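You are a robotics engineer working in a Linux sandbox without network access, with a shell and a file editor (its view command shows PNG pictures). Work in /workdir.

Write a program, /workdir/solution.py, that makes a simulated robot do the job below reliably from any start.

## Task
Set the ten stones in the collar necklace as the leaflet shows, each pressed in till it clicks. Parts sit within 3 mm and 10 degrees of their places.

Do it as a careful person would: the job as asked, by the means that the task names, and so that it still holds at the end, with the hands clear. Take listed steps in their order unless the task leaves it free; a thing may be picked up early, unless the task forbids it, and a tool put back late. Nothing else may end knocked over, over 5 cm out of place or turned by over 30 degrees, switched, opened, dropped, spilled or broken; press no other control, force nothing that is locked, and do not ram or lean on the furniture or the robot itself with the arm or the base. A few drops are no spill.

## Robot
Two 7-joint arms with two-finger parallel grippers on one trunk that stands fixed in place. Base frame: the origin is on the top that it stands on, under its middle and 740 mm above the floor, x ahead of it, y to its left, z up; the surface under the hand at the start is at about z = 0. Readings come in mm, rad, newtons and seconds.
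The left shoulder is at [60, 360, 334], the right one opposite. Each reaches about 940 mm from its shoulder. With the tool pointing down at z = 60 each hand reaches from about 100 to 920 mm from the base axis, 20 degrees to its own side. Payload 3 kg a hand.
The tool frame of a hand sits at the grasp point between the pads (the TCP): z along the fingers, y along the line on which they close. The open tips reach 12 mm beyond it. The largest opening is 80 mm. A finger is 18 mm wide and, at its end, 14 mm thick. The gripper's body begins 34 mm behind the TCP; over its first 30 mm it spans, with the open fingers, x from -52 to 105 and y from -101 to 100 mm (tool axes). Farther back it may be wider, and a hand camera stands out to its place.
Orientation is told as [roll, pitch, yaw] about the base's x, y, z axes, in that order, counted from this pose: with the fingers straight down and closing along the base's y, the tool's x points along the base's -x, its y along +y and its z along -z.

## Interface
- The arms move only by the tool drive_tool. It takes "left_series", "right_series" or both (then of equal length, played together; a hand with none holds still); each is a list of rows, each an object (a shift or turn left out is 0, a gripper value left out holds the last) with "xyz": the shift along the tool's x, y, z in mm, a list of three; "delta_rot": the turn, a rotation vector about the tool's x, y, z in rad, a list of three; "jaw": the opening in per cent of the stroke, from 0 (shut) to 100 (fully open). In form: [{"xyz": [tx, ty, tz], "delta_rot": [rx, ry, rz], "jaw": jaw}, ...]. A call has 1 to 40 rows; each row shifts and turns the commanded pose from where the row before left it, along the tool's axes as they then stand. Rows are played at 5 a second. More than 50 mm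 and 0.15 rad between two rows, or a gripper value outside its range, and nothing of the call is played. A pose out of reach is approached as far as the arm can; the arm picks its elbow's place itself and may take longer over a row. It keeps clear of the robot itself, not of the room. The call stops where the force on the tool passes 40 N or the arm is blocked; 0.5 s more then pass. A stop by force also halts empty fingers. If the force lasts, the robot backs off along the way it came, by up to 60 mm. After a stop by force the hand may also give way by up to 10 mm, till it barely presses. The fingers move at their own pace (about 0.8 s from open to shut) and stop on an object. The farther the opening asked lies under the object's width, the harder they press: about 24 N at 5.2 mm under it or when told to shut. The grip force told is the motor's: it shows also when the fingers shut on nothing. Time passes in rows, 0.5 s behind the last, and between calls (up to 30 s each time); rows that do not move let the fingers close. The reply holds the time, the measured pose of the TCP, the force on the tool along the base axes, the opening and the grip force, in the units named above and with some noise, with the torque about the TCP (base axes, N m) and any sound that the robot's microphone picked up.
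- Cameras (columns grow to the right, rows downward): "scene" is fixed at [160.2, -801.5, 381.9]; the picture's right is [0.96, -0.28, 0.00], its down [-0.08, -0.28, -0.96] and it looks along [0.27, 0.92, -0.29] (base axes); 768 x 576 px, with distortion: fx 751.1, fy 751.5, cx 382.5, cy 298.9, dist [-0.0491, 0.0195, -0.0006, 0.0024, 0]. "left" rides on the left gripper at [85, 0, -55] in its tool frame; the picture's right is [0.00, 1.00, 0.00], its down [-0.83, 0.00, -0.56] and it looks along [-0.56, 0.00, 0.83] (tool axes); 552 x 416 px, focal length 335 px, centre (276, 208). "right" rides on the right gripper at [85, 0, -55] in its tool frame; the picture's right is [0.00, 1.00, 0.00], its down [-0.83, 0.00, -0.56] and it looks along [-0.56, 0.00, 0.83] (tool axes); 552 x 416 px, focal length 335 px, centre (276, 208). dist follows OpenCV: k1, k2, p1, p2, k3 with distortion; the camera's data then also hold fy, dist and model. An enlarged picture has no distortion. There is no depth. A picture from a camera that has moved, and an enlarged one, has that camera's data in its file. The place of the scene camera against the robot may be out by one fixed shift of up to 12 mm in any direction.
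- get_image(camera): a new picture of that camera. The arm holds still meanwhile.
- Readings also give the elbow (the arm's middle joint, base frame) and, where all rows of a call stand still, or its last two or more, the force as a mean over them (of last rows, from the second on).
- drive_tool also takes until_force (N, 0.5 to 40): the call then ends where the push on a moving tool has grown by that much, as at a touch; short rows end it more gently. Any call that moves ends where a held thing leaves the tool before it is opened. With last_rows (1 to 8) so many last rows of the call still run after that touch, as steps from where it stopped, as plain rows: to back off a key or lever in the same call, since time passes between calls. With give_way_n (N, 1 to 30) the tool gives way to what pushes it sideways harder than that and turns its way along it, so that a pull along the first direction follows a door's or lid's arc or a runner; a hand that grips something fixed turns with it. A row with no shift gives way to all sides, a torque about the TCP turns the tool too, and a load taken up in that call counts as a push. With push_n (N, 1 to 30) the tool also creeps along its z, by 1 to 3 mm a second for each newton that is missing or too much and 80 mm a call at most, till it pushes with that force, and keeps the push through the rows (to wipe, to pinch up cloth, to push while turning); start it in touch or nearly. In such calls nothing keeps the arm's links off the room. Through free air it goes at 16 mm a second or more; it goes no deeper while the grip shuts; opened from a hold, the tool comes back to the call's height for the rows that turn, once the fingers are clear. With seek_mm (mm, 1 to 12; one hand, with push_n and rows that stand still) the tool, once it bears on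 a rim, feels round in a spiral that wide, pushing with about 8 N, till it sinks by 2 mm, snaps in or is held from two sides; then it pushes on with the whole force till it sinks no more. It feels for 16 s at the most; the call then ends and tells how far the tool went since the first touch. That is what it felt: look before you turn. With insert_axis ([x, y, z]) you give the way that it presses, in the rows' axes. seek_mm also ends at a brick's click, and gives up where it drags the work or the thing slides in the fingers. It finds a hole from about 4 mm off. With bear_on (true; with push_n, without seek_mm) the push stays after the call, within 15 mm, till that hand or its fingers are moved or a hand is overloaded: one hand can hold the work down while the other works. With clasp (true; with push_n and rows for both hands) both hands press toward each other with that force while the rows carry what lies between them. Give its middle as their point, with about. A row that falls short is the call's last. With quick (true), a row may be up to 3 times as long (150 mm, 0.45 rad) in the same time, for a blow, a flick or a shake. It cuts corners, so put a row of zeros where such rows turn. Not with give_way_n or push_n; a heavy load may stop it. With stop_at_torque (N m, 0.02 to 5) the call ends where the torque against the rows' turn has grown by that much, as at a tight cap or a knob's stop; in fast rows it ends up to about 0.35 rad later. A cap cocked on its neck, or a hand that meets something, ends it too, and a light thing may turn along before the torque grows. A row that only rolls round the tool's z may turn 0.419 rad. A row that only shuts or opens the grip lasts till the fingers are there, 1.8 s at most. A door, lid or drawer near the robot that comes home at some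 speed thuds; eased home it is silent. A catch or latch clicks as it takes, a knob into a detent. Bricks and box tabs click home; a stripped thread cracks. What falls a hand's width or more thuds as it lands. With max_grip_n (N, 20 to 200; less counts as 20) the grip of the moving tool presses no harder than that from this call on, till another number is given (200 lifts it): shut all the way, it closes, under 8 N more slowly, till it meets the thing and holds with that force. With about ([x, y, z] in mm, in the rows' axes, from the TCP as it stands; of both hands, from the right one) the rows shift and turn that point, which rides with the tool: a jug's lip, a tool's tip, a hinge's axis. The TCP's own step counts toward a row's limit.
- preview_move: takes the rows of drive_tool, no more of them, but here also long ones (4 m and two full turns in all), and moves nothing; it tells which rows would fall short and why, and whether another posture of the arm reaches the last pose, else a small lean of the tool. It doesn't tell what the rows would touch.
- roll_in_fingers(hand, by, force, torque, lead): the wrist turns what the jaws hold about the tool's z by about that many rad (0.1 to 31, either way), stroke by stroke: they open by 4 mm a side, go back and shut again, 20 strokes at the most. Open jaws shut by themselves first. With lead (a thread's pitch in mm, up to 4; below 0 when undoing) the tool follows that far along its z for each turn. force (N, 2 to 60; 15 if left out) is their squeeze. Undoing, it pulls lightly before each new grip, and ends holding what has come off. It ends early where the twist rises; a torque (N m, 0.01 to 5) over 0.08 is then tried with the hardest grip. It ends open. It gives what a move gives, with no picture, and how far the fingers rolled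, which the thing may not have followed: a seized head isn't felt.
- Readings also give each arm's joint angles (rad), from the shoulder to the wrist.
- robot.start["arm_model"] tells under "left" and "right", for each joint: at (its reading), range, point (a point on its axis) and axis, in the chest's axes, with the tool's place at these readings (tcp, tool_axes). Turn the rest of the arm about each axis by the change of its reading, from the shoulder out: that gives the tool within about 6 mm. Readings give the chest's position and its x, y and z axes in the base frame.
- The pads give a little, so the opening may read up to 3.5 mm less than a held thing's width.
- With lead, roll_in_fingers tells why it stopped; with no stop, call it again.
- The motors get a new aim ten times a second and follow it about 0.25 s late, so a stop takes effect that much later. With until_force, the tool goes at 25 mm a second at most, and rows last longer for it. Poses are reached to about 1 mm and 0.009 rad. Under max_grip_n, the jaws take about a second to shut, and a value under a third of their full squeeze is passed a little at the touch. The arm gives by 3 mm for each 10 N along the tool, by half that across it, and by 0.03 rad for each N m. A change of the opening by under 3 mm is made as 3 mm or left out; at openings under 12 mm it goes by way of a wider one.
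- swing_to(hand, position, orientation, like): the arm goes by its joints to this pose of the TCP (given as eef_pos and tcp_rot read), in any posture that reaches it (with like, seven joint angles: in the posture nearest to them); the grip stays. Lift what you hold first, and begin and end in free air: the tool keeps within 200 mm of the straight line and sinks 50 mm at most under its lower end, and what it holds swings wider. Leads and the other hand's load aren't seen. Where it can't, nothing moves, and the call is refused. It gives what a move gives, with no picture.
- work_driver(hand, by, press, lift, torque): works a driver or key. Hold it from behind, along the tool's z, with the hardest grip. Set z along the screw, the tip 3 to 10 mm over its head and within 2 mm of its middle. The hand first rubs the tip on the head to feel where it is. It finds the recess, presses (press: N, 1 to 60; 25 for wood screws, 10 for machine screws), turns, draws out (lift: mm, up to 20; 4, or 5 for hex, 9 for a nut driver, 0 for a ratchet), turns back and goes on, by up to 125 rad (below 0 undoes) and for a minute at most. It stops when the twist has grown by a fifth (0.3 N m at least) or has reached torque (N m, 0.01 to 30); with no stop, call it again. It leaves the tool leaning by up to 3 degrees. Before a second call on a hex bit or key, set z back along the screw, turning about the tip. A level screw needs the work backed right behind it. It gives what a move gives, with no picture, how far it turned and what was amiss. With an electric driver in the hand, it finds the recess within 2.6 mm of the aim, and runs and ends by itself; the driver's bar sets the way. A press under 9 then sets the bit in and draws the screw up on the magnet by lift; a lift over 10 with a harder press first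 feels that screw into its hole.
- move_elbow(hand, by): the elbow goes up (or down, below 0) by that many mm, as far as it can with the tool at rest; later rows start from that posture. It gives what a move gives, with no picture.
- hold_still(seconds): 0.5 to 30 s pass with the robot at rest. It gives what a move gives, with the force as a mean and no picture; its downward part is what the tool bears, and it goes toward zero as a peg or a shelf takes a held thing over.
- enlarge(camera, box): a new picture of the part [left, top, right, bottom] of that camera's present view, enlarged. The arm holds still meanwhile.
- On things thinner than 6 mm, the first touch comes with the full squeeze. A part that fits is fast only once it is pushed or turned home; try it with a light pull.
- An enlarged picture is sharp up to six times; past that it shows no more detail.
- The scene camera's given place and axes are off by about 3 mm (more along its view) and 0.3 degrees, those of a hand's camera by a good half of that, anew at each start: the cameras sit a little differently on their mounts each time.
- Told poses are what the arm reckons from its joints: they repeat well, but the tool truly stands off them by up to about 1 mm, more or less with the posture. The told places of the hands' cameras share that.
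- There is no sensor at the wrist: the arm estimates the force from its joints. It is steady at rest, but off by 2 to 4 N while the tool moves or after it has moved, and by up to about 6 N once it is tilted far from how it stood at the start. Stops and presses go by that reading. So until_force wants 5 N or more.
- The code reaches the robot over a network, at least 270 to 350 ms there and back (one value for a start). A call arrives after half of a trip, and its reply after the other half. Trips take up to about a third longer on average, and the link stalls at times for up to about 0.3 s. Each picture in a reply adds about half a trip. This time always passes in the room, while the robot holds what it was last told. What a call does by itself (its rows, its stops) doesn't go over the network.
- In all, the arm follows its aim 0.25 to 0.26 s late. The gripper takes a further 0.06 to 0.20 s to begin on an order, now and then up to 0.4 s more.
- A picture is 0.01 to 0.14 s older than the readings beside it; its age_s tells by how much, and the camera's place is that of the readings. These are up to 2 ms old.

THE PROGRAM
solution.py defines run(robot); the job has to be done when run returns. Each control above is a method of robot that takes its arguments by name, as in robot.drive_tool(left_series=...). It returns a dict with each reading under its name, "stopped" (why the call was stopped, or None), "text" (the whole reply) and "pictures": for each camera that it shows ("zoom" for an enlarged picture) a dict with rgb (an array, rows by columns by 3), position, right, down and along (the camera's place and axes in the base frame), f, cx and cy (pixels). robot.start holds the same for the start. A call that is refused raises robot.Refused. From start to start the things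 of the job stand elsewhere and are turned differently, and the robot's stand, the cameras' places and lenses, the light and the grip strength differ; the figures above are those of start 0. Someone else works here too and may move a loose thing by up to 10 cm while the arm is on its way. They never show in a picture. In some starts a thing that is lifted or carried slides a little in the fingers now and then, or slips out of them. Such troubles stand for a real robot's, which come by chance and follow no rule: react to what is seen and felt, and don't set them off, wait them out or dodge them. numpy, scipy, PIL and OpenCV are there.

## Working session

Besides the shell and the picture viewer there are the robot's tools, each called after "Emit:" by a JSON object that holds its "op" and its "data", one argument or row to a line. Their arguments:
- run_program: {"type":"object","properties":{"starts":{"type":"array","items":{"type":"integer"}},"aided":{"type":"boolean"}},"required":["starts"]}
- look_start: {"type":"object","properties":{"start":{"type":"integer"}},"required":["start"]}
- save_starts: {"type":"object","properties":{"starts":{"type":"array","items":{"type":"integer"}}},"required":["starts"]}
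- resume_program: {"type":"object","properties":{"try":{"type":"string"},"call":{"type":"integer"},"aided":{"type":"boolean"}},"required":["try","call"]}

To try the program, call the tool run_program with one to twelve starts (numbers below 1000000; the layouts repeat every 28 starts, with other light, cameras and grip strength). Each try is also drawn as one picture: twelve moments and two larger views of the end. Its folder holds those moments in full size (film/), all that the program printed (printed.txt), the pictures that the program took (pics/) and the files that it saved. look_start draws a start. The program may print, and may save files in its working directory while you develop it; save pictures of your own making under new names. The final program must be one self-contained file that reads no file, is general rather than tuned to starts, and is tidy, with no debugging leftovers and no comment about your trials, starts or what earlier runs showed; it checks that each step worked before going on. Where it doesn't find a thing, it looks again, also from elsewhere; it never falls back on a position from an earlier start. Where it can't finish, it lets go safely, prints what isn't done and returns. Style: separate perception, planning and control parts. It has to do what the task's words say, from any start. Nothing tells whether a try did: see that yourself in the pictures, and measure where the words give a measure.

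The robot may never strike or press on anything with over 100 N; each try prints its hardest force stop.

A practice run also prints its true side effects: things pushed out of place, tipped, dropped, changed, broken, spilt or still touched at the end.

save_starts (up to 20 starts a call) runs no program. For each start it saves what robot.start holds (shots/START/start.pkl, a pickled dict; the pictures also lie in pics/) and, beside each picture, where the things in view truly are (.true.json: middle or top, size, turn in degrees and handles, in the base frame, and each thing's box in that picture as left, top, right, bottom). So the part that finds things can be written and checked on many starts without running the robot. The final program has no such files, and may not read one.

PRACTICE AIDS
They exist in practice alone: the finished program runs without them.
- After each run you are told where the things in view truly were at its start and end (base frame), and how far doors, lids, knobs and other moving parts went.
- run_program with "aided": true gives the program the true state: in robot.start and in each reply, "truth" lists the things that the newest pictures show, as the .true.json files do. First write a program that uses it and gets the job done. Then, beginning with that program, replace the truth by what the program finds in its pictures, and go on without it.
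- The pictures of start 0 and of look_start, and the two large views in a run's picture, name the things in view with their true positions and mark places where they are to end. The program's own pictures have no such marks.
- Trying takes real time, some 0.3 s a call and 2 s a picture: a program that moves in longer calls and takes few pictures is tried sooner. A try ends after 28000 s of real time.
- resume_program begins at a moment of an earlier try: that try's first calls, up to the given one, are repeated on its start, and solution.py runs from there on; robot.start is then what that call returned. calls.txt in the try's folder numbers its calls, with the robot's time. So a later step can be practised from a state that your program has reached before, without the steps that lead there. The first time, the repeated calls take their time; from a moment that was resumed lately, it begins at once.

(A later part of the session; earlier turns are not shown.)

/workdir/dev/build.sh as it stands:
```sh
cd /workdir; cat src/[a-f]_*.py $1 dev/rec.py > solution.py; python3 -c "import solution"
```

```bash
cd /workdir && cat src/e_arm.py src/f_task.py
```

```text
# ======================================================================================
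# Control: one arm
# ======================================================================================

ROWS_PER_CALL = 40
STILL = {"xyz": [0, 0, 0]}


def rows_along(path, longest_shift, largest_turn):
    """The rows of drive_tool for a list of stations."""
    stations = path[:1]
    for start, end in zip(path, path[1:]):
        if not np.allclose(start, end):
            stations += steps_between(start, end, longest_shift, largest_turn)
    poses = [station_frame(station) for station in stations]
    return [{"xyz": (inverse(before) @ after)[:3, 3].tolist(), "delta_rot": turn_between(before, after).tolist()}
            for before, after in zip(poses, poses[1:])]


class Arm:
    """Moves one hand, keeps track of its commanded station and takes its pictures.

    collar is the collar's frame as this hand sees it; held is a stone with its pose in the tool's frame.
    """

    def __init__(self, robot, hand):
        self.robot, self.hand = robot, hand
        self.reading = robot.start
        self.station = frame_station(self.pose, 0.0)
        self.kinematics = Kinematics(robot.start, hand)
        self.mount = np.eye(4)
        self.collar = None
        self.held = None
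        self.sounds = ""

    @property
    def pose(self):
        turn = Rotation.from_euler("xyz", self.reading[f"{self.hand}_tcp_rot"]).as_matrix() @ FINGERS_DOWN
        return frame(self.reading[f"{self.hand}_eef_pos"], turn)

    @property
    def gap(self):
        return self.reading[f"{self.hand}_finger_gap"]

    @property
    def joints(self):
        return np.array(self.reading[f"{self.hand}_joint angles"])

    @property
    def lag(self):
        """How far the hand stands off its commanded station."""
        return frame_station(self.pose, self.station[5]) - self.station

    def can_follow(self, path):
        rows = rows_along(path, 150, 0.6)
        if not rows:
            return True
        try:
            return "fall short" not in self.robot.preview_move(**{f"{self.hand}_series": rows})["text"]
        except self.robot.Refused:
            return False

    def play(self, rows, **options):
        """Play rows. Gives whether all of them ran; if not, the hand's station is where it stands."""
        for first in range(0, len(rows), ROWS_PER_CALL):
            series = {f"{self.hand}_series": rows[first:first + ROWS_PER_CALL]}
            self.reading = self.robot.drive_tool(**series, **options)
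            self.sounds += str(self.reading.get("heard", ""))
            if self.reading["stopped"]:
                self.station = frame_station(self.pose, self.wrist_yaw())
                return False
        return True

    def wrist_yaw(self):
        """The hand's yaw as its last joint tells it: rough, but with the right winding."""
        station = frame_station(self.pose, 0.0)
        return station[5] + SIDES[self.hand] * (self.joints[6] - wrist_angle(self.hand, station))

    def take_posture(self, joints):
        """Keep the hand at its station and bring the joints near these angles, if the arm can."""
        turn = Rotation.from_matrix(station_frame(self.station)[:3, :3] @ FINGERS_DOWN)
        try:
            self.reading = self.robot.swing_to(hand=self.hand, position=self.station[:3].tolist(),
                                               orientation=turn.as_euler("xyz").tolist(), like=joints.tolist())
        except self.robot.Refused:
            note("swing refused")

    def straighten(self):
        """Bring the elbow upright again; left to itself it wanders out to the side."""
        upright = self.kinematics.posture(self.station) if abs(self.joints[2]) > 0.2 else None
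        if upright is not None:
            self.take_posture(upright)

    def follow(self, path, step=35.0, opening=None, **options):
        """Go through free air along stations, and check that the hand got there."""
        rows = rows_along([self.station] + list(path), step, 0.14) or [dict(STILL)]
        if opening is not None:
            rows[0]["jaw"] = 100 * opening / FULL_OPENING
        self.station = path[-1].copy()
        if not self.play(rows, **options):
            raise Trouble(f"the {self.hand} hand {self.reading['stopped']}")
        lag = self.lag
        if np.linalg.norm(lag[:3]) > 3 or np.linalg.norm(lag[3:]) > 0.03:
            self.station = frame_station(self.pose, self.wrist_yaw())
            self.take_posture(self.joints)
            raise Trouble(f"the {self.hand} hand did not get to its place")

    def settle(self, station, step=35.0):
        """Go to a near station, and take out what the hand then stands off it."""
        self.follow([station], step)
        if np.linalg.norm(self.lag[:3]) > 0.9:
            self.station = self.station + np.r_[self.lag[:3], 0, 0, 0]
            self.follow([station], step)

    def push_to(self, z, step=1.5):
        """Command a height that the hand may not reach; it then pushes like a spring.

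        Gives how far it stays above that height.
        """
        target = at_level(self.station, z)
        rows = rows_along([self.station, target], step, 0.14) + [STILL]
        self.station = target
        self.play(rows)
        return self.pose[2, 3] - z

    def set_jaws(self, opening):
        self.play([{"xyz": [0, 0, 0], "jaw": 100 * opening / FULL_OPENING}] + [STILL] * 3)

    def picture(self):
        return View(self.robot.get_image(camera=self.hand)["pictures"][self.hand], self.mount, self.gap)

    def close_up(self, point, width):
        """An enlarged picture that spans about width mm round a point."""
        full = self.robot.start["pictures"][self.hand]
        size = np.array(full["rgb"].shape[1::-1])
        x, y, depth = transform(inverse(self.pose @ CAMERA_IN_TOOL @ self.mount), point)
        half = np.clip(full["f"] * width / depth / size[0], 1 / 6, 1) * size / 2
        middle = np.clip([full["cx"], full["cy"]] + full["f"] * np.array([x, y]) / depth, half, size - half)
        box = np.round(np.r_[middle - half, middle + half]).astype(int).tolist()
        return View(self.robot.enlarge(camera=self.hand, box=box)["pictures"]["zoom"], self.mount, self.gap)



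# ======================================================================================
# Control: the job
# ======================================================================================

# Places (x, sideways) and forward leans from which a hand looks over its half of the bench.
LOOKOUTS = [(330, 170, 0.2), (300, 170, 0.75), (440, 330, 0.3), (400, 60, 0.45), (330, 330, 0.7)]
# Points of the collar that a hand looks at to set its camera right, and its yaws there.
CALIBRATION_VIEWS = [(-70, 0, 0.6), (-75, 45, -0.2), (-75, -45, -0.2), (-70, 0, -1.3)]
APPROACH_HEIGHT, HOVER_HEIGHT = 26.0, 13.0
# How far below its seat a stone is commanded, in turn, till it clicks: about 14 to 33 N.
PRESS_DEPTHS = (5.5, 8.0, 10.5, 12.5)
ATTEMPTS = 8


def lookout_station(hand, x, sideways, lean):
    return np.array([x, SIDES[hand] * sideways, HIGH_LEVEL, 0, lean, 0], float)


def parking(hand):
    return np.array([500, SIDES[hand] * 360, 420, 0, 0, 0], float)


class Setter:
    """Does the job, step by step."""

    def __init__(self, robot):
        self.arms = {hand: Arm(robot, hand) for hand in SIDES}
        self.bench = None
        self.lost_near = None

    # ---- moving about

    def route(self, arm, end):
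        """A way for the arm to a station that clears the bench and the robot; or None."""
        if arm.kinematics.posture(end) is None:
            return None
        paths = routes(arm.station, end, self.bench.neck - [60, 0, 0])
        return next((path for path in paths if self.bench.is_clear(path) and arm.can_follow(path)), None)

    def travel(self, arm, end, **options):
        path = self.route(arm, end)
        if path is None:
            raise Trouble(f"the {arm.hand} hand has no clear way")
        arm.follow(path[1:], **options)

    def rise(self, arm):
        """Lift the empty hand to where it can travel."""
        if arm.station[2] < TRAVEL_LEVEL:
            arm.follow([at_level(arm.station, TRAVEL_LEVEL)])
        arm.straighten()

    def park(self, arm):
        if not np.allclose(arm.station, parking(arm.hand)):
            self.rise(arm)
            self.travel(arm, parking(arm.hand))

    def make_ready(self, arm):
        """Park the other arm, and lift this one."""
        for other in self.arms.values():
            if other is not arm:
                self.park(other)
        self.rise(arm)

    def arms_for(self, place):
        """The arms, the one that is better placed to work there first."""
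        return sorted(self.arms.values(), key=lambda arm: abs(distance(place, SHOULDERS[arm.hand]) - 430))

    def go_and_view(self, place, reach, yaws=(0, -0.7, 0.7, -1.5, 1.5, 2.4, -2.4)):
        """Bring a hand's camera to look at a place from so far. Gives the arm, or None if none can."""
        for arm in self.arms_for(place):
            self.make_ready(arm)
            for yaw in yaws:
                station = wound(arm.hand, station_frame(viewing_station(place, yaw, reach)))
                path = None if station is None else self.route(arm, station)
                if path is not None:
                    arm.follow(path[1:], opening=FULL_OPENING)
                    return arm
        return None

    # ---- looking

    def get_bearings(self):
        """Find the collar and the leaflet, and set each hand's camera right on the collar."""
        for arm in self.arms.values():
            top = at_level(arm.station, max(arm.station[2], HIGH_LEVEL))
            arm.follow([top, parking(arm.hand)], opening=FULL_OPENING)
        views, collar, leaflet = [], None, None
        for lookout in LOOKOUTS:
            for arm in self.arms.values():
                arm.straighten()
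                arm.follow([lookout_station(arm.hand, *lookout)])
                views.append(arm.picture())
                arm.follow([parking(arm.hand)])
                if collar is None:
                    collar = find_collar(views[-1])
            leaflet = find_leaflet(views)
            if collar is not None and leaflet is not None:
                break
        else:
            raise Trouble("the collar or its leaflet is not to be seen")
        note("collar", collar[:2, 3], np.degrees(yaw_of(collar)), "leaflet", leaflet[:2, 3], np.degrees(yaw_of(leaflet)))
        self.bench = Bench(collar, leaflet)
        for arm in self.arms.values():
            self.calibrate(arm)

    def calibrate(self, arm):
        parts = transform(self.bench.collar, at_height([[-108, 0], [-55, 62], [-55, -62]], PLATE_TOP))
        wide_views, close_views = [], []
        for x, y, yaw in CALIBRATION_VIEWS:
            self.make_ready(arm)
            target = transform(self.bench.collar, [x, y * SIDES[arm.hand], PLATE_TOP])
            path = self.route(arm, viewing_station(target, yaw * SIDES[arm.hand], 190))
            if path is not None:
                arm.follow(path[1:])
                wide_views.append(arm.picture())
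                close_views += [arm.close_up(part, 110) for part in parts]
        arm.collar, arm.mount = calibrate(wide_views, close_views, self.bench.collar)
        note("calibrated", arm.hand, len(wide_views), arm.collar[:2, 3].round(2), np.degrees(yaw_of(arm.collar)).round(2), arm.mount[:3, 3].round(2), (turn_between(np.eye(4), arm.mount) * 1000).round(1))
        self.bench.collar = arm.collar

    def stones(self, colour):
        return [stone for stone in self.bench.loose if stone.colour == colour]

    def is_missing(self, colour):
        """Whether more stones of a colour are needed than have been found standing upright."""
        return (sum(bezel.colour == colour for bezel in self.bench.empty)
                > sum(stone.measured for stone in self.stones(colour)))

    def look_around(self, arm):
        """Add the stones that the hand's camera sees from where it is, and that are not known yet."""
        bench, view = self.bench, arm.picture()
        for colour in CUTS:
            for place in sightings(view, colour, bench.level_at):
                level = bench.level_at(place)
                like_gold = colour == "yellow" and level > 0 and self.lost_near is None
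                known = [stone for stone in self.stones(colour) if distance(place, stone.middle) < 10]
                if like_gold or any(stone.measured for stone in known) or not bench.may_hold_stone(place):
                    continue
                stone = measure_lying(arm.close_up(place, 60), colour, place, level)
                if stone is not None or not known:
                    self.record(stone or Stone(colour, frame(np.r_[place[:2], level]), measured=False))

    def record(self, stone):
        """Note a stone, in place of what was thought to lie there."""
        self.bench.loose = [other for other in self.bench.loose if distance(other.middle, stone.middle) > 14]
        self.bench.loose.append(stone)

    def survey(self, colours):
        """Look over the bench till no stone of these colours is missing."""
        for lookout in LOOKOUTS:
            for arm in reversed(self.arms.values()):
                if not any(self.is_missing(colour) for colour in colours):
                    return
                self.make_ready(arm)
                path = self.route(arm, lookout_station(arm.hand, *lookout))
                if path is not None:
                    arm.follow(path[1:], opening=FULL_OPENING)
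                    self.look_around(arm)

    def search(self, colour):
        """Look for a stone that is lost: where that happened, then all over the bench."""
        if self.lost_near is not None:
            arm = self.go_and_view(np.r_[self.lost_near[:2], 10], 280)
            if arm is not None:
                self.look_around(arm)
        if not self.stones(colour):
            self.survey([colour])

    # ---- taking a stone and putting it down

    def choose_grip(self, stone, bezel):
        """The arm, its grip and its way to just above that."""
        for k, grip in enumerate(plan_grips(self.bench, stone, bezel)):
            arm = self.arms[grip.hand]
            if arm.kinematics.posture(grip.station) is None:
                continue
            self.make_ready(arm)
            path = self.route(arm, grip.station)
            if path is not None:
                note("grip", k, grip.hand, grip.station.round(2), round(grip.width, 1), round(grip.cost, 2), len(path))
                return arm, grip, path[1:-1] + [raised(grip.station, APPROACH_HEIGHT)]
        raise Trouble(f"no hand can get at the {stone.colour} stone")

    def confirm(self, arm, stone):
        """Measure a stone again from close by, and look for others that have come near it."""
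        self.bench.loose.remove(stone)
        seen = measure_lying(arm.close_up(stone.middle, 60), stone.colour, stone.middle, stone.pose[2, 3])
        if seen is not None:
            turn = wrapped(yaw_of(seen.pose) - yaw_of(stone.pose), 2 * np.pi / stone.cut.symmetry)
            seen.pose = flat_frame(*seen.pose[:3, 3], yaw_of(stone.pose) + turn)
            self.record(seen)
        self.look_around(arm)
        if seen is None:
            self.lost_near = stone.middle
            raise Trouble(f"the {stone.colour} stone is no longer where it was")
        return seen

    def pick(self, stone, bezel):
        """Take a stone that stands upright. Gives the arm that holds it."""
        arm, planned, path = self.choose_grip(stone, bezel)
        arm.follow(path, opening=planned.opening)
        stone = self.confirm(arm, stone)
        grip = make_grip(self.bench, stone, planned.hand, planned.angle, planned.lean)
        if grip is None or distance(grip.station, arm.station) > 8 or abs(grip.station[5] - arm.station[5]) > 0.3:
            raise Trouble(f"the {stone.colour} stone needs another grip")
        path = [raised(grip.station, APPROACH_HEIGHT), grip.station]
        if not arm.can_follow([arm.station] + path):
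            raise Trouble(f"the {stone.colour} stone needs another grip")
        arm.follow(path[:1], opening=grip.opening)
        arm.follow(path[1:], step=5, until_force=12)
        arm.set_jaws(0)
        self.bench.loose.remove(stone)
        arm.held = Stone(stone.colour, inverse(arm.pose) @ stone.pose)
        note("gap", arm.gap, "width", round(grip.width, 1), "force", arm.reading[f"{arm.hand}_finger_force"])
        self.check_hold(arm)
        return arm

    def check_hold(self, arm):
        if arm.gap < 11:
            raise Trouble(f"the {arm.held.colour} stone is not in the fingers")

    def measure_hold(self, arm):
        """See how the stone sits in the fingers."""
        self.check_hold(arm)
        stone = arm.held
        view = arm.close_up(transform(arm.pose, stone.middle), 44)
        seen = measure_held(view, stone.colour, arm.pose @ stone.pose)
        if seen is not None:
            stone.pose = inverse(arm.pose) @ seen

    def let_go(self, arm):
        """Take the load off, open the fingers a little and lift them clear."""
        arm.push_to(max(arm.pose[2, 3], arm.station[2]), step=4)
        arm.set_jaws(arm.gap + 6.5)
        arm.held = None
        arm.follow([raised(arm.station, 25)], step=10)

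    def put_down(self, arm):
        """Stand the held stone on the pad in the middle of the neck."""
        stone, neck = arm.held, self.bench.neck
        places = [flat_frame(*neck, yaw) for yaw in np.radians(np.arange(0, 360, 15))]
        for _, station in plan_settings(self.bench, arm.hand, places, stone.pose, arm.gap + 1.5):
            path = self.route(arm, station)
            if path is not None:
                arm.follow(path[1:-1] + [raised(station, 6)], step=25)
                arm.push_to(station[2] - 0.8)
                self.record(Stone(stone.colour, station_frame(station) @ stone.pose))
                self.let_go(arm)
                return
        raise Trouble(f"the {stone.colour} stone cannot be put down")

    # ---- setting a stone

    def setting(self, arm, bezel, collar):
        """The station that puts the held stone into its seat."""
        settings = plan_settings(self.bench, arm.hand, bezel.seats(collar), arm.held.pose, arm.gap + 1.5)
        stations = [station for _, station in settings if arm.kinematics.posture(station) is not None]
        height = transform(inverse(arm.held.pose), [0, 0, 0])[2]
        if not stations or height > GRIP_HEIGHT + 3:
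            raise Trouble(f"the {bezel.colour} stone cannot be set as it sits in the fingers")
        return stations[0]

    def aim(self, arm, bezel):
        """Hold the stone over its bezel and look at both. Gives the station that seats it."""
        self.travel(arm, raised(self.setting(arm, bezel, arm.collar), HOVER_HEIGHT), step=25)
        self.measure_hold(arm)
        seat = transform(arm.collar, bezel.seat[:3, 3])
        collar, share = refit_collar(arm.close_up(seat, 100), arm.collar, self.bench.empty, seat)
        note("hover collar", (transform(collar, bezel.seat[:3, 3]) - seat).round(2), round(share, 2))
        options = [station for _, station in plan_settings(self.bench, arm.hand, bezel.seats(
            collar if share > 0.25 else arm.collar), arm.held.pose, arm.gap + 1.5)]
        station = min(options, key=lambda station: abs(station[5] - arm.station[5]), default=None)
        if station is None or abs(station[5] - arm.station[5]) > 0.3:
            raise Trouble(f"the {bezel.colour} stone has shifted in the fingers")
        return station

    def insert(self, arm, bezel):
        """Lower the held stone into its bezel. Gives the station that seats it."""
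        for offset in (0.0, 0.0, 1.2, -1.2):
            station = self.aim(arm, bezel)
            station[:2] += offset * heading(station[5])
            arm.follow([raised(station, HOVER_HEIGHT - 3)])
            arm.settle(raised(station, 5.5))
            before = arm.lag
            short = arm.push_to(station[2] - 0.5) - 0.5
            note("entry", station.round(2), "lag", before[:3].round(2), "short", round(short, 2), arm.lag[:2].round(2), arm.reading[f"{arm.hand}_ft_force"])
            if short < 2.0:
                return station
            arm.follow([raised(station, HOVER_HEIGHT)], step=5)
        raise Trouble(f"the {bezel.colour} stone does not go into its bezel")

    def press(self, arm, seated_z):
        """Press harder and harder till the stone clicks. Gives whether it did."""
        for depth in PRESS_DEPTHS:
            if "snap" not in arm.sounds:
                short = arm.push_to(seated_z - depth) - depth
                note("press", depth, round(short, 2), arm.lag[:2].round(2), arm.reading[f"{arm.hand}_ft_force"], arm.sounds)
        return "snap" in arm.sounds

    def press_on_top(self, arm, bezel):
        """Press a stone that stands in its bezel with the shut fingertips. Gives whether it clicked."""
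        top = transform(arm.collar @ bezel.seat, bezel.cut.middle * [1, 1, 2])
        station = np.r_[top + [0, 0, FINGER_TIP], 0, 0, arm.station[5]]
        arm.follow([at_level(arm.station, station[2] + 12), raised(station, 12)], opening=0)
        arm.set_jaws(0)
        clicked = self.press(arm, station[2])
        arm.follow([raised(station, 12)], step=4)
        arm.set_jaws(30)
        return clicked

    def shows_seated(self, arm, bezel):
        middle = transform(arm.collar @ bezel.seat, bezel.cut.middle)
        return is_seated(arm.close_up(middle, 50), bezel, arm.collar)

    def place(self, arm, bezel):
        """Set the held stone, and check that it clicked and sits right."""
        bench = self.bench
        seats = plan_settings(bench, arm.hand, bezel.seats(arm.collar), arm.held.pose, arm.gap + 1.5)
        yaw = seats[0][1][5] if seats else -0.4 * SIDES[arm.hand]
        self.travel(arm, np.r_[bench.neck[:2], TRAVEL_LEVEL, 0, 0, yaw], step=25)
        self.measure_hold(arm)
        arm.sounds = ""
        station = self.insert(arm, bezel)
        clicked = self.press(arm, station[2])
        self.let_go(arm)
        seated = self.shows_seated(arm, bezel)
        if seated and not clicked:
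            clicked = self.press_on_top(arm, bezel)
        if not clicked:
            self.lost_near = station[:3]
            raise Trouble(f"the {bezel.colour} stone did not click")
        if not seated:
            note("NOT SEATED")
        bench.filled.append(bezel)

    def recover(self):
        """After a step that failed: put down what is held, and note where a stone was lost."""
        for arm in self.arms.values():
            if arm.held is None:
                continue
            arm.play([STILL] * 5)
            if arm.gap < 11:
                self.lost_near, arm.held = arm.station[:3], None
                arm.set_jaws(25)
            else:
                self.put_down(arm)

    def set_stone(self, bezel):
        seat = transform(self.bench.collar, bezel.seat[:3, 3])
        for _ in range(ATTEMPTS):
            try:
                self.recover()
                if not self.stones(bezel.colour):
                    self.search(bezel.colour)
                stones = [stone for stone in self.stones(bezel.colour) if stone.measured]
                if not stones:
                    raise Trouble(f"no {bezel.colour} stone is to be seen")
                stone = min(stones, key=lambda stone: distance(stone.middle, seat))
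                self.place(self.pick(stone, bezel), bezel)
                self.lost_near = None
                return
            except Trouble as trouble:
                print(f"{bezel}: {trouble}")


def run(robot):
    setter = Setter(robot)
    setter.get_bearings()
    setter.survey(CUTS)
    for bezel in BEZELS:
        note("-----", bezel)
        setter.set_stone(bezel)
    for arm in setter.arms.values():
        setter.park(arm)
    print("not set:", [str(bezel) for bezel in setter.bench.empty])
```

```bash
cd /workdir && sed -i 's/if short < 2.0:/if short < 2.8:/' src/f_task.py && sh dev/build.sh
```

```text
(no output)
```

Emit:
{"op": "run_program", "data": {
  "starts": [9,4,18,24,5,14]
}}

```text
start 9: the program ran to its end; ended at 300 s after 255 calls; force stops 0; side effects: co stone2 is still touched; picture: runs/013_start9/film.png
truly, at the start (base frame, mm): oval stone middle [100.0, -197.0, 8.0], turned 122.0 degrees; pear stone middle [332.0, 132.0, 8.0], turned -14.0 degrees; square stone middle [412.0, 294.0, 8.0], turned -162.0 degrees; round stone middle [371.0, -244.0, 8.0], turned 179.0 degrees; round stone middle [516.0, 220.0, 8.0], turned -73.0 degrees; round stone middle [184.0, -173.0, 8.0], turned -124.0 degrees; square stone middle [305.0, -227.0, 8.0], turned -113.0 degrees; round stone middle [312.0, 173.0, 8.0], turned -96.0 degrees; round stone middle [377.0, -291.0, 8.0], turned 126.0 degrees; round stone middle [455.0, 209.0, 8.0], turned -25.0 degrees; sealed paste carton middle [690.0, 360.0, 45.0], turned -86.0 degrees; leaflet middle [636.0, -82.0, 133.0], turned -95.0 degrees; end loop middle [425.0, -656.0, 16.0], turned -90.0 degrees
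truly, at the end (base frame, mm): oval stone middle [307.0, -40.0, 31.0], turned -90.0 degrees; pear stone middle [261.0, -40.0, 31.0], turned -90.0 degrees; square stone middle [412.0, 294.0, 8.0], turned -162.0 degrees; round stone middle [371.0, -244.0, 8.0], turned 179.0 degrees; round stone middle [516.0, 220.0, 8.0], turned -73.0 degrees; round stone middle [277.0, -4.0, 31.0], turned -60.0 degrees; square stone middle [315.0, -3.0, 31.0], turned 0.0 degrees; round stone middle [312.0, 173.0, 8.0], turned -96.0 degrees; round stone middle [377.0, -291.0, 8.0], turned 126.0 degrees; round stone middle [277.0, -76.0, 31.0], turned 0.0 degrees; sealed paste carton middle [690.0, 360.0, 45.0], turned -86.0 degrees; leaflet middle [636.0, -82.0, 133.0], turned -95.0 degrees
last):
  File "solution.py", line 1472, in run
    try: _run(_Rec(robot))
         ~~~~^^^^^^^^^^^^^
  File "solution.py", line 1434, in run
    setter.set_stone(bezel)
    ~~~~~~~~~~~~~~~~^^^^^^^
  File "solution.py", line 1421, in set_stone
    self.place(self.pick(stone, bezel), bezel)
               ~~~~~~~~~^^^^^^^^^^^^^^
  File "solution.py", line 1274, in pick
    self.bench.loose.remove(stone)
    ~~~~~~~~~~~~~~~~~~~~~~~^^^^^^^
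ValueError: list.remove(x): x not in list

################################################################################################################################################################################################################################################################################################################################################################################################################################################################################################################################################################################################################################################################################################################################################################################################################################################################################################################################################################################################################################################################################################################################################################################################################################################################################################################################################################################################################################################################################################################################################################################################################################################################################################################################################################################################################################################################################################################################################################################################################################################################################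 real 214 cpu 15

start 4: the program ran to its end; ended at 432 s after 350 calls; force stops 0; side effects: none; picture: runs/013_start4/film.png
truly, at the start (base frame, mm): oval stone middle [95.0, -45.0, 8.0], turned -48.0 degrees; pear stone middle [398.0, 287.0, 8.0], turned -54.0 degrees; square stone middle [68.0, 184.0, 8.0], turned -36.0 degrees; round stone middle [157.0, -144.0, 8.0], turned 52.0 degrees; round stone middle [473.0, 74.0, 8.0], turned 161.0 degrees; round stone middle [418.0, -223.0, 8.0], turned -108.0 degrees; square stone middle [378.0, -178.0, 8.0], turned 128.0 degrees; round stone middle [452.0, 232.0, 8.0], turned -37.0 degrees; round stone middle [296.0, -145.0, 8.0], turned 48.0 degrees; round stone middle [328.0, 203.0, 8.0], turned 51.0 degrees; leaflet middle [605.0, 54.0, 133.0], turned -89.0 degrees; sealed paste carton middle [640.0, 410.0, 45.0], turned -86.0 degrees
truly, at the end (base frame, mm): oval stone middle [257.0, 10.0, 31.0], turned 90.0 degrees; pear stone middle [211.0, 10.0, 31.0], turned -90.0 degrees; square stone middle [265.0, 47.0, 31.0], turned -90.0 degrees; round stone middle [287.0, -56.0, 31.0], turned 120.0 degrees; round stone middle [318.0, 94.0, 31.0], turned 150.0 degrees; round stone middle [227.0, -26.0, 31.0], turned -150.0 degrees; square stone middle [265.0, -27.0, 31.0], turned 180.0 degrees; round stone middle [287.0, 77.0, 31.0], turned -30.0 degrees; round stone middle [318.0, -74.0, 31.0], turned 0.0 degrees; round stone middle [227.0, 46.0, 31.0], turned 90.0 degrees; sealed paste carton middle [640.0, 410.0, 45.0], turned -86.0 degrees
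0.57  0.54] [-0.2 -0.1  0.5] [0.93 0.93 0.93]
[279   415] held blue [-0.51  0.49 -0.42] [-0.1  0.1 -0.5] [0.93 0.93 0.93]
[280   415] hover collar [ 0.32  0.1  -0.06] 0.79
[283   420] entry [289.04 -57.19  41.11   0.     0.01  -0.26] lag [ 0.16 -0.01  0.39] short 1.29 [-0.44  0.09] [-2.2, 3.5, 6.0]
[284   421]    >>  snap
[284   421] press 5.5 0.09 [-0.84  0.59] [-4.8, 8.0, 15.9] snap
[288   426] seated right blue stone [-0.23 -0.11  0.35] [-0.5 -0.4 -0.7] 0.95 0.95
not set: []
#############################################################################################################################################################################################################################################################################################################################################################################################################################################################################################################################################################################################################################################################################################################################################################################################################################################################################################################################################################################################################################################################################################################################################################################################################################################################################################################################################################################################################################################################################################################################################################################################################################################################################################################################################################################################################################################################################################################################################################################################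################################################################################### real 293 cpu 18

start 18: the program ran to its end; ended at 1087 s after 1935 calls; force stops 0; side effects: none; picture: runs/013_start18/film.png
truly, at the start (base frame, mm): oval stone middle [202.0, -275.0, 8.0], turned 73.0 degrees; pear stone middle [353.0, 269.0, 8.0], turned -14.0 degrees; square stone middle [178.0, 205.0, 8.0], turned 38.0 degrees; round stone middle [281.0, -111.0, 8.0], turned 93.0 degrees; round stone middle [322.0, 331.0, 8.0], turned 0.0 degrees; round stone middle [67.0, -53.0, 8.0], turned 56.0 degrees; square stone middle [414.0, -123.0, 8.0], turned -38.0 degrees; round stone middle [181.0, 342.0, 8.0], turned 128.0 degrees; round stone middle [458.0, -70.0, 8.0], turned -112.0 degrees; round stone middle [292.0, 254.0, 8.0], turned -132.0 degrees; leaflet middle [610.0, 31.0, 133.0], turned -88.0 degrees; sealed paste carton middle [640.0, 460.0, 45.0], turned -86.0 degrees
truly, at the end (base frame, mm): oval stone middle [257.0, 60.0, 31.0], turned -89.0 degrees; pear stone middle [211.0, 60.0, 31.0], turned -90.0 degrees; square stone middle [265.0, 97.0, 31.0], turned -90.0 degrees; round stone middle [287.0, 126.0, 31.0], turned 60.0 degrees; round stone middle [318.0, 144.0, 31.0], turned 30.0 degrees; round stone middle [227.0, 24.0, 31.0], turned -29.0 degrees; square stone middle [265.0, 23.0, 31.0], turned 1.0 degrees; round stone middle [181.0, 342.0, 8.0], turned 128.0 degrees; round stone middle [318.0, -24.0, 31.0], turned -90.0 degrees; round stone middle [227.0, 96.0, 31.0], turned -90.0 degrees; sealed paste carton middle [640.0, 460.0, 45.0], turned -86.0 degrees
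 robot's body; short by 96.0 mm and 0.122 
[277   452]    pv  would fall short: row 4, 5 (row 4: the arm would meet the robot's body; short by 127.0 mm and 0.0 r
[277   452]    pv  would fall short: row 3, 4, 5 (row 3: the arm would meet the other arm; short by 40.0 mm and 0.052 
[277   452]    pv  would fall short: row 5, 6, 7 (row 5: the arm would meet the other arm; short by 62.0 mm and 0.0 ra
right blue stone: no hand can get at the blue stone
not set: ['right blue stone']
##############################################################################################################################################################################################################################################################################################################################################################################################################################################################################################################################################################################################################################################################################################################################################################################################################################################################################################################################################################################################################################################################################################################################################################################################################################################################################################################################################################################################################################################################################################################################################################################################################################################################################################################################################################################################################################################################################################################################################################################################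################################################################################## real 1212 cpu 39

start 24: the program ran to its end; ended at 569 s after 392 calls; force stops 2, the hardest at 55 N; side effects: none; picture: runs/013_start24/film.png
truly, at the start (base frame, mm): oval stone middle [304.0, -204.0, 8.0], turned -127.0 degrees; pear stone middle [113.0, 202.0, 8.0], turned -174.0 degrees; square stone middle [142.0, 78.0, 8.0], turned 177.0 degrees; round stone middle [332.0, -144.0, 8.0], turned -12.0 degrees; round stone middle [435.0, 270.0, 8.0], turned 177.0 degrees; round stone middle [96.0, 67.0, 8.0], turned 42.0 degrees; square stone middle [445.0, 101.0, 8.0], turned -85.0 degrees; round stone middle [124.0, 155.0, 8.0], turned 160.0 degrees; round stone middle [227.0, -130.0, 8.0], turned -37.0 degrees; round stone middle [262.0, 286.0, 8.0], turned -46.0 degrees; leaflet middle [587.0, 23.0, 133.0], turned -85.0 degrees; sealed paste carton middle [640.0, 460.0, 45.0], turned -86.0 degrees
truly, at the end (base frame, mm): oval stone middle [257.0, 60.0, 31.0], turned -89.0 degrees; pear stone middle [211.0, 60.0, 31.0], turned -90.0 degrees; square stone middle [265.0, 97.0, 31.0], turned -91.0 degrees; round stone middle [287.0, -6.0, 31.0], turned -61.0 degrees; round stone middle [318.0, 144.0, 31.0], turned 149.0 degrees; round stone middle [227.0, 96.0, 31.0], turned 151.0 degrees; square stone middle [445.0, 101.0, 8.0], turned -85.0 degrees; round stone middle [287.0, 127.0, 31.0], turned 90.0 degrees; round stone middle [318.0, -24.0, 31.0], turned 30.0 degrees; round stone middle [227.0, 24.0, 31.0], turned -89.0 degrees; sealed paste carton middle [640.0, 460.0, 45.0], turned -86.0 degrees
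8 -0.25] [ 0.1 -0.   0.1] [0.85 0.85 0.85]
[308   548] hover collar [ 0.22  0.12 -0.1 ] 0.81
[311   554] entry [286.65  -6.88  42.28  -0.01   0.01   0.25] lag [-0.05 -0.32  0.12] short 0.92 [ 0.15 -0.22] [-0.8, -0.9, 2.7]
[312   556] press 5.5 0.72 [0.55 0.28] [-2.2, -1.2, 13.6] 
[313   557]    >>  snap
[313   557] press 8.0 -0.08 [0.15 0.18] [-4.6, -5.1, 20.0] snap
[317   562] seated right blue stone [-0.08 -0.29 -0.  ] [ 0.1 -0.2 -0.7] 0.97 0.97
not set: ['right green stone']
#############################################################################################################################################################################################################################################################################################################################################################################################################################################################################################################################################################################################################################################################################################################################################################################################################################################################################################################################################################################################################################################################################################################################################################################################################################################################################################################################################################################################################################################################################################################################################################################################################################################################################################################################################################################################################################################################################################################################################################################################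################################################################################### real 341 cpu 21

start 5: the program ran to its end; ended at 582 s after 488 calls; force stops 0; side effects: co stone2 is still touched; picture: runs/013_start5/film.png
truly, at the start (base frame, mm): oval stone middle [374.0, -157.0, 8.0], turned -69.0 degrees; pear stone middle [464.0, -38.0, 8.0], turned 54.0 degrees; square stone middle [353.0, 173.0, 8.0], turned -10.0 degrees; round stone middle [127.0, -232.0, 8.0], turned -164.0 degrees; round stone middle [374.0, 224.0, 8.0], turned -36.0 degrees; round stone middle [234.0, -151.0, 8.0], turned 105.0 degrees; square stone middle [129.0, -44.0, 8.0], turned 68.0 degrees; round stone middle [237.0, 291.0, 8.0], turned -70.0 degrees; round stone middle [285.0, -178.0, 8.0], turned -143.0 degrees; round stone middle [336.0, 307.0, 8.0], turned -144.0 degrees; sealed paste carton middle [640.0, 410.0, 45.0], turned -86.0 degrees; leaflet middle [604.0, -8.0, 133.0], turned -89.0 degrees
truly, at the end (base frame, mm): oval stone middle [334.0, 10.0, 28.0], turned -60.0 degrees; pear stone middle [211.0, 10.0, 31.0], turned -89.0 degrees; square stone middle [500.0, 360.0, 410.0], turned 0.0 degrees; round stone middle [127.0, -232.0, 8.0], turned -164.0 degrees; round stone middle [374.0, 224.0, 8.0], turned -36.0 degrees; round stone middle [227.0, 46.0, 31.0], turned 150.0 degrees; square stone middle [129.0, -44.0, 8.0], turned 68.0 degrees; round stone middle [237.0, 291.0, 8.0], turned -70.0 degrees; round stone middle [285.0, -178.0, 8.0], turned -143.0 degrees; round stone middle [227.0, -26.0, 31.0], turned 120.0 degrees; sealed paste carton middle [640.0, 410.0, 45.0], turned -86.0 degrees
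be put down
right blue stone: the green stone cannot be put down
right blue stone: the green stone cannot be put down
right blue stone: the green stone cannot be put down
right blue stone: the green stone cannot be put down
right blue stone: the green stone cannot be put down
right blue stone: the green stone cannot be put down
not set: ['middle red stone', 'left green stone', 'right green stone', 'left yellow stone', 'right yellow stone', 'left blue stone', 'right blue stone']
#############################################################################################################################################################################################################################################################################################################################################################################################################################################################################################################################################################################################################################################################################################################################################################################################################################################################################################################################################################################################################################################################################################################################################################################################################################################################################################################################################################################################################################################################################################################################################################################################################################################################################################################################################################################################################################################################################################################################################################################################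################################################################################### real 390 cpu 35

start 14: the program ran to its end; ended at 931 s after 1915 calls; force stops 0; side effects: none; picture: runs/013_start14/film.png
truly, at the start (base frame, mm): oval stone middle [291.0, -114.0, 8.0], turned -6.0 degrees; pear stone middle [120.0, 44.0, 8.0], turned -54.0 degrees; square stone middle [358.0, 378.0, 8.0], turned -9.0 degrees; round stone middle [264.0, -171.0, 8.0], turned 51.0 degrees; round stone middle [330.0, 231.0, 8.0], turned 170.0 degrees; round stone middle [301.0, -224.0, 8.0], turned -153.0 degrees; square stone middle [204.0, -118.0, 8.0], turned 129.0 degrees; round stone middle [179.0, 297.0, 8.0], turned -43.0 degrees; round stone middle [368.0, -190.0, 8.0], turned 92.0 degrees; round stone middle [221.0, 230.0, 8.0], turned -46.0 degrees; leaflet middle [589.0, 6.0, 133.0], turned -95.0 degrees; sealed paste carton middle [640.0, 460.0, 45.0], turned -86.0 degrees
truly, at the end (base frame, mm): oval stone middle [257.0, 60.0, 31.0], turned -90.0 degrees; pear stone middle [211.0, 60.0, 31.0], turned -90.0 degrees; square stone middle [265.0, 23.0, 31.0], turned -90.0 degrees; round stone middle [287.0, -6.0, 31.0], turned 120.0 degrees; round stone middle [318.0, 144.0, 31.0], turned -180.0 degrees; round stone middle [227.0, 24.0, 31.0], turned -61.0 degrees; square stone middle [265.0, 97.0, 31.0], turned -90.0 degrees; round stone middle [179.0, 297.0, 8.0], turned -43.0 degrees; round stone middle [318.0, -24.0, 31.0], turned 61.0 degrees; round stone middle [227.0, 96.0, 31.0], turned -149.0 degrees; sealed paste carton middle [640.0, 460.0, 45.0], turned -86.0 degrees
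.2  0.3 -0.3] [0.92 0.92 0.92]
[275   912] held blue [ 0.4   0.41 -0.42] [0.1 0.2 0.7] [0.93 0.92 0.92]
[276   912] hover collar [ 0.23  0.18 -0.08] 0.81
[279   917] entry [287.05  -6.72  41.81   0.01  -0.    -0.27] lag [-0.25 -0.28  0.29] short 1.39 [-0.25 -0.48] [-0.2, 1.8, 1.8]
[280   919]    >>  snap
[280   919] press 5.5 0.09 [-0.15 -0.18] [-2.8, 6.7, 16.3] snap
[284   923] seated right blue stone [-0.21 -0.15  0.43] [-0.1 -0.1 -0.4] 0.96 0.94
not set: ['left blue stone']
##############################################################################################################################################################################################################################################################################################################################################################################################################################################################################################################################################################################################################################################################################################################################################################################################################################################################################################################################################################################################################################################################################################################################################################################################################################################################################################################################################################################################################################################################################################################################################################################################################################################################################################################################################################################################################################################################################################################################################################################################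################################################################################## real 1218 cpu 39
```

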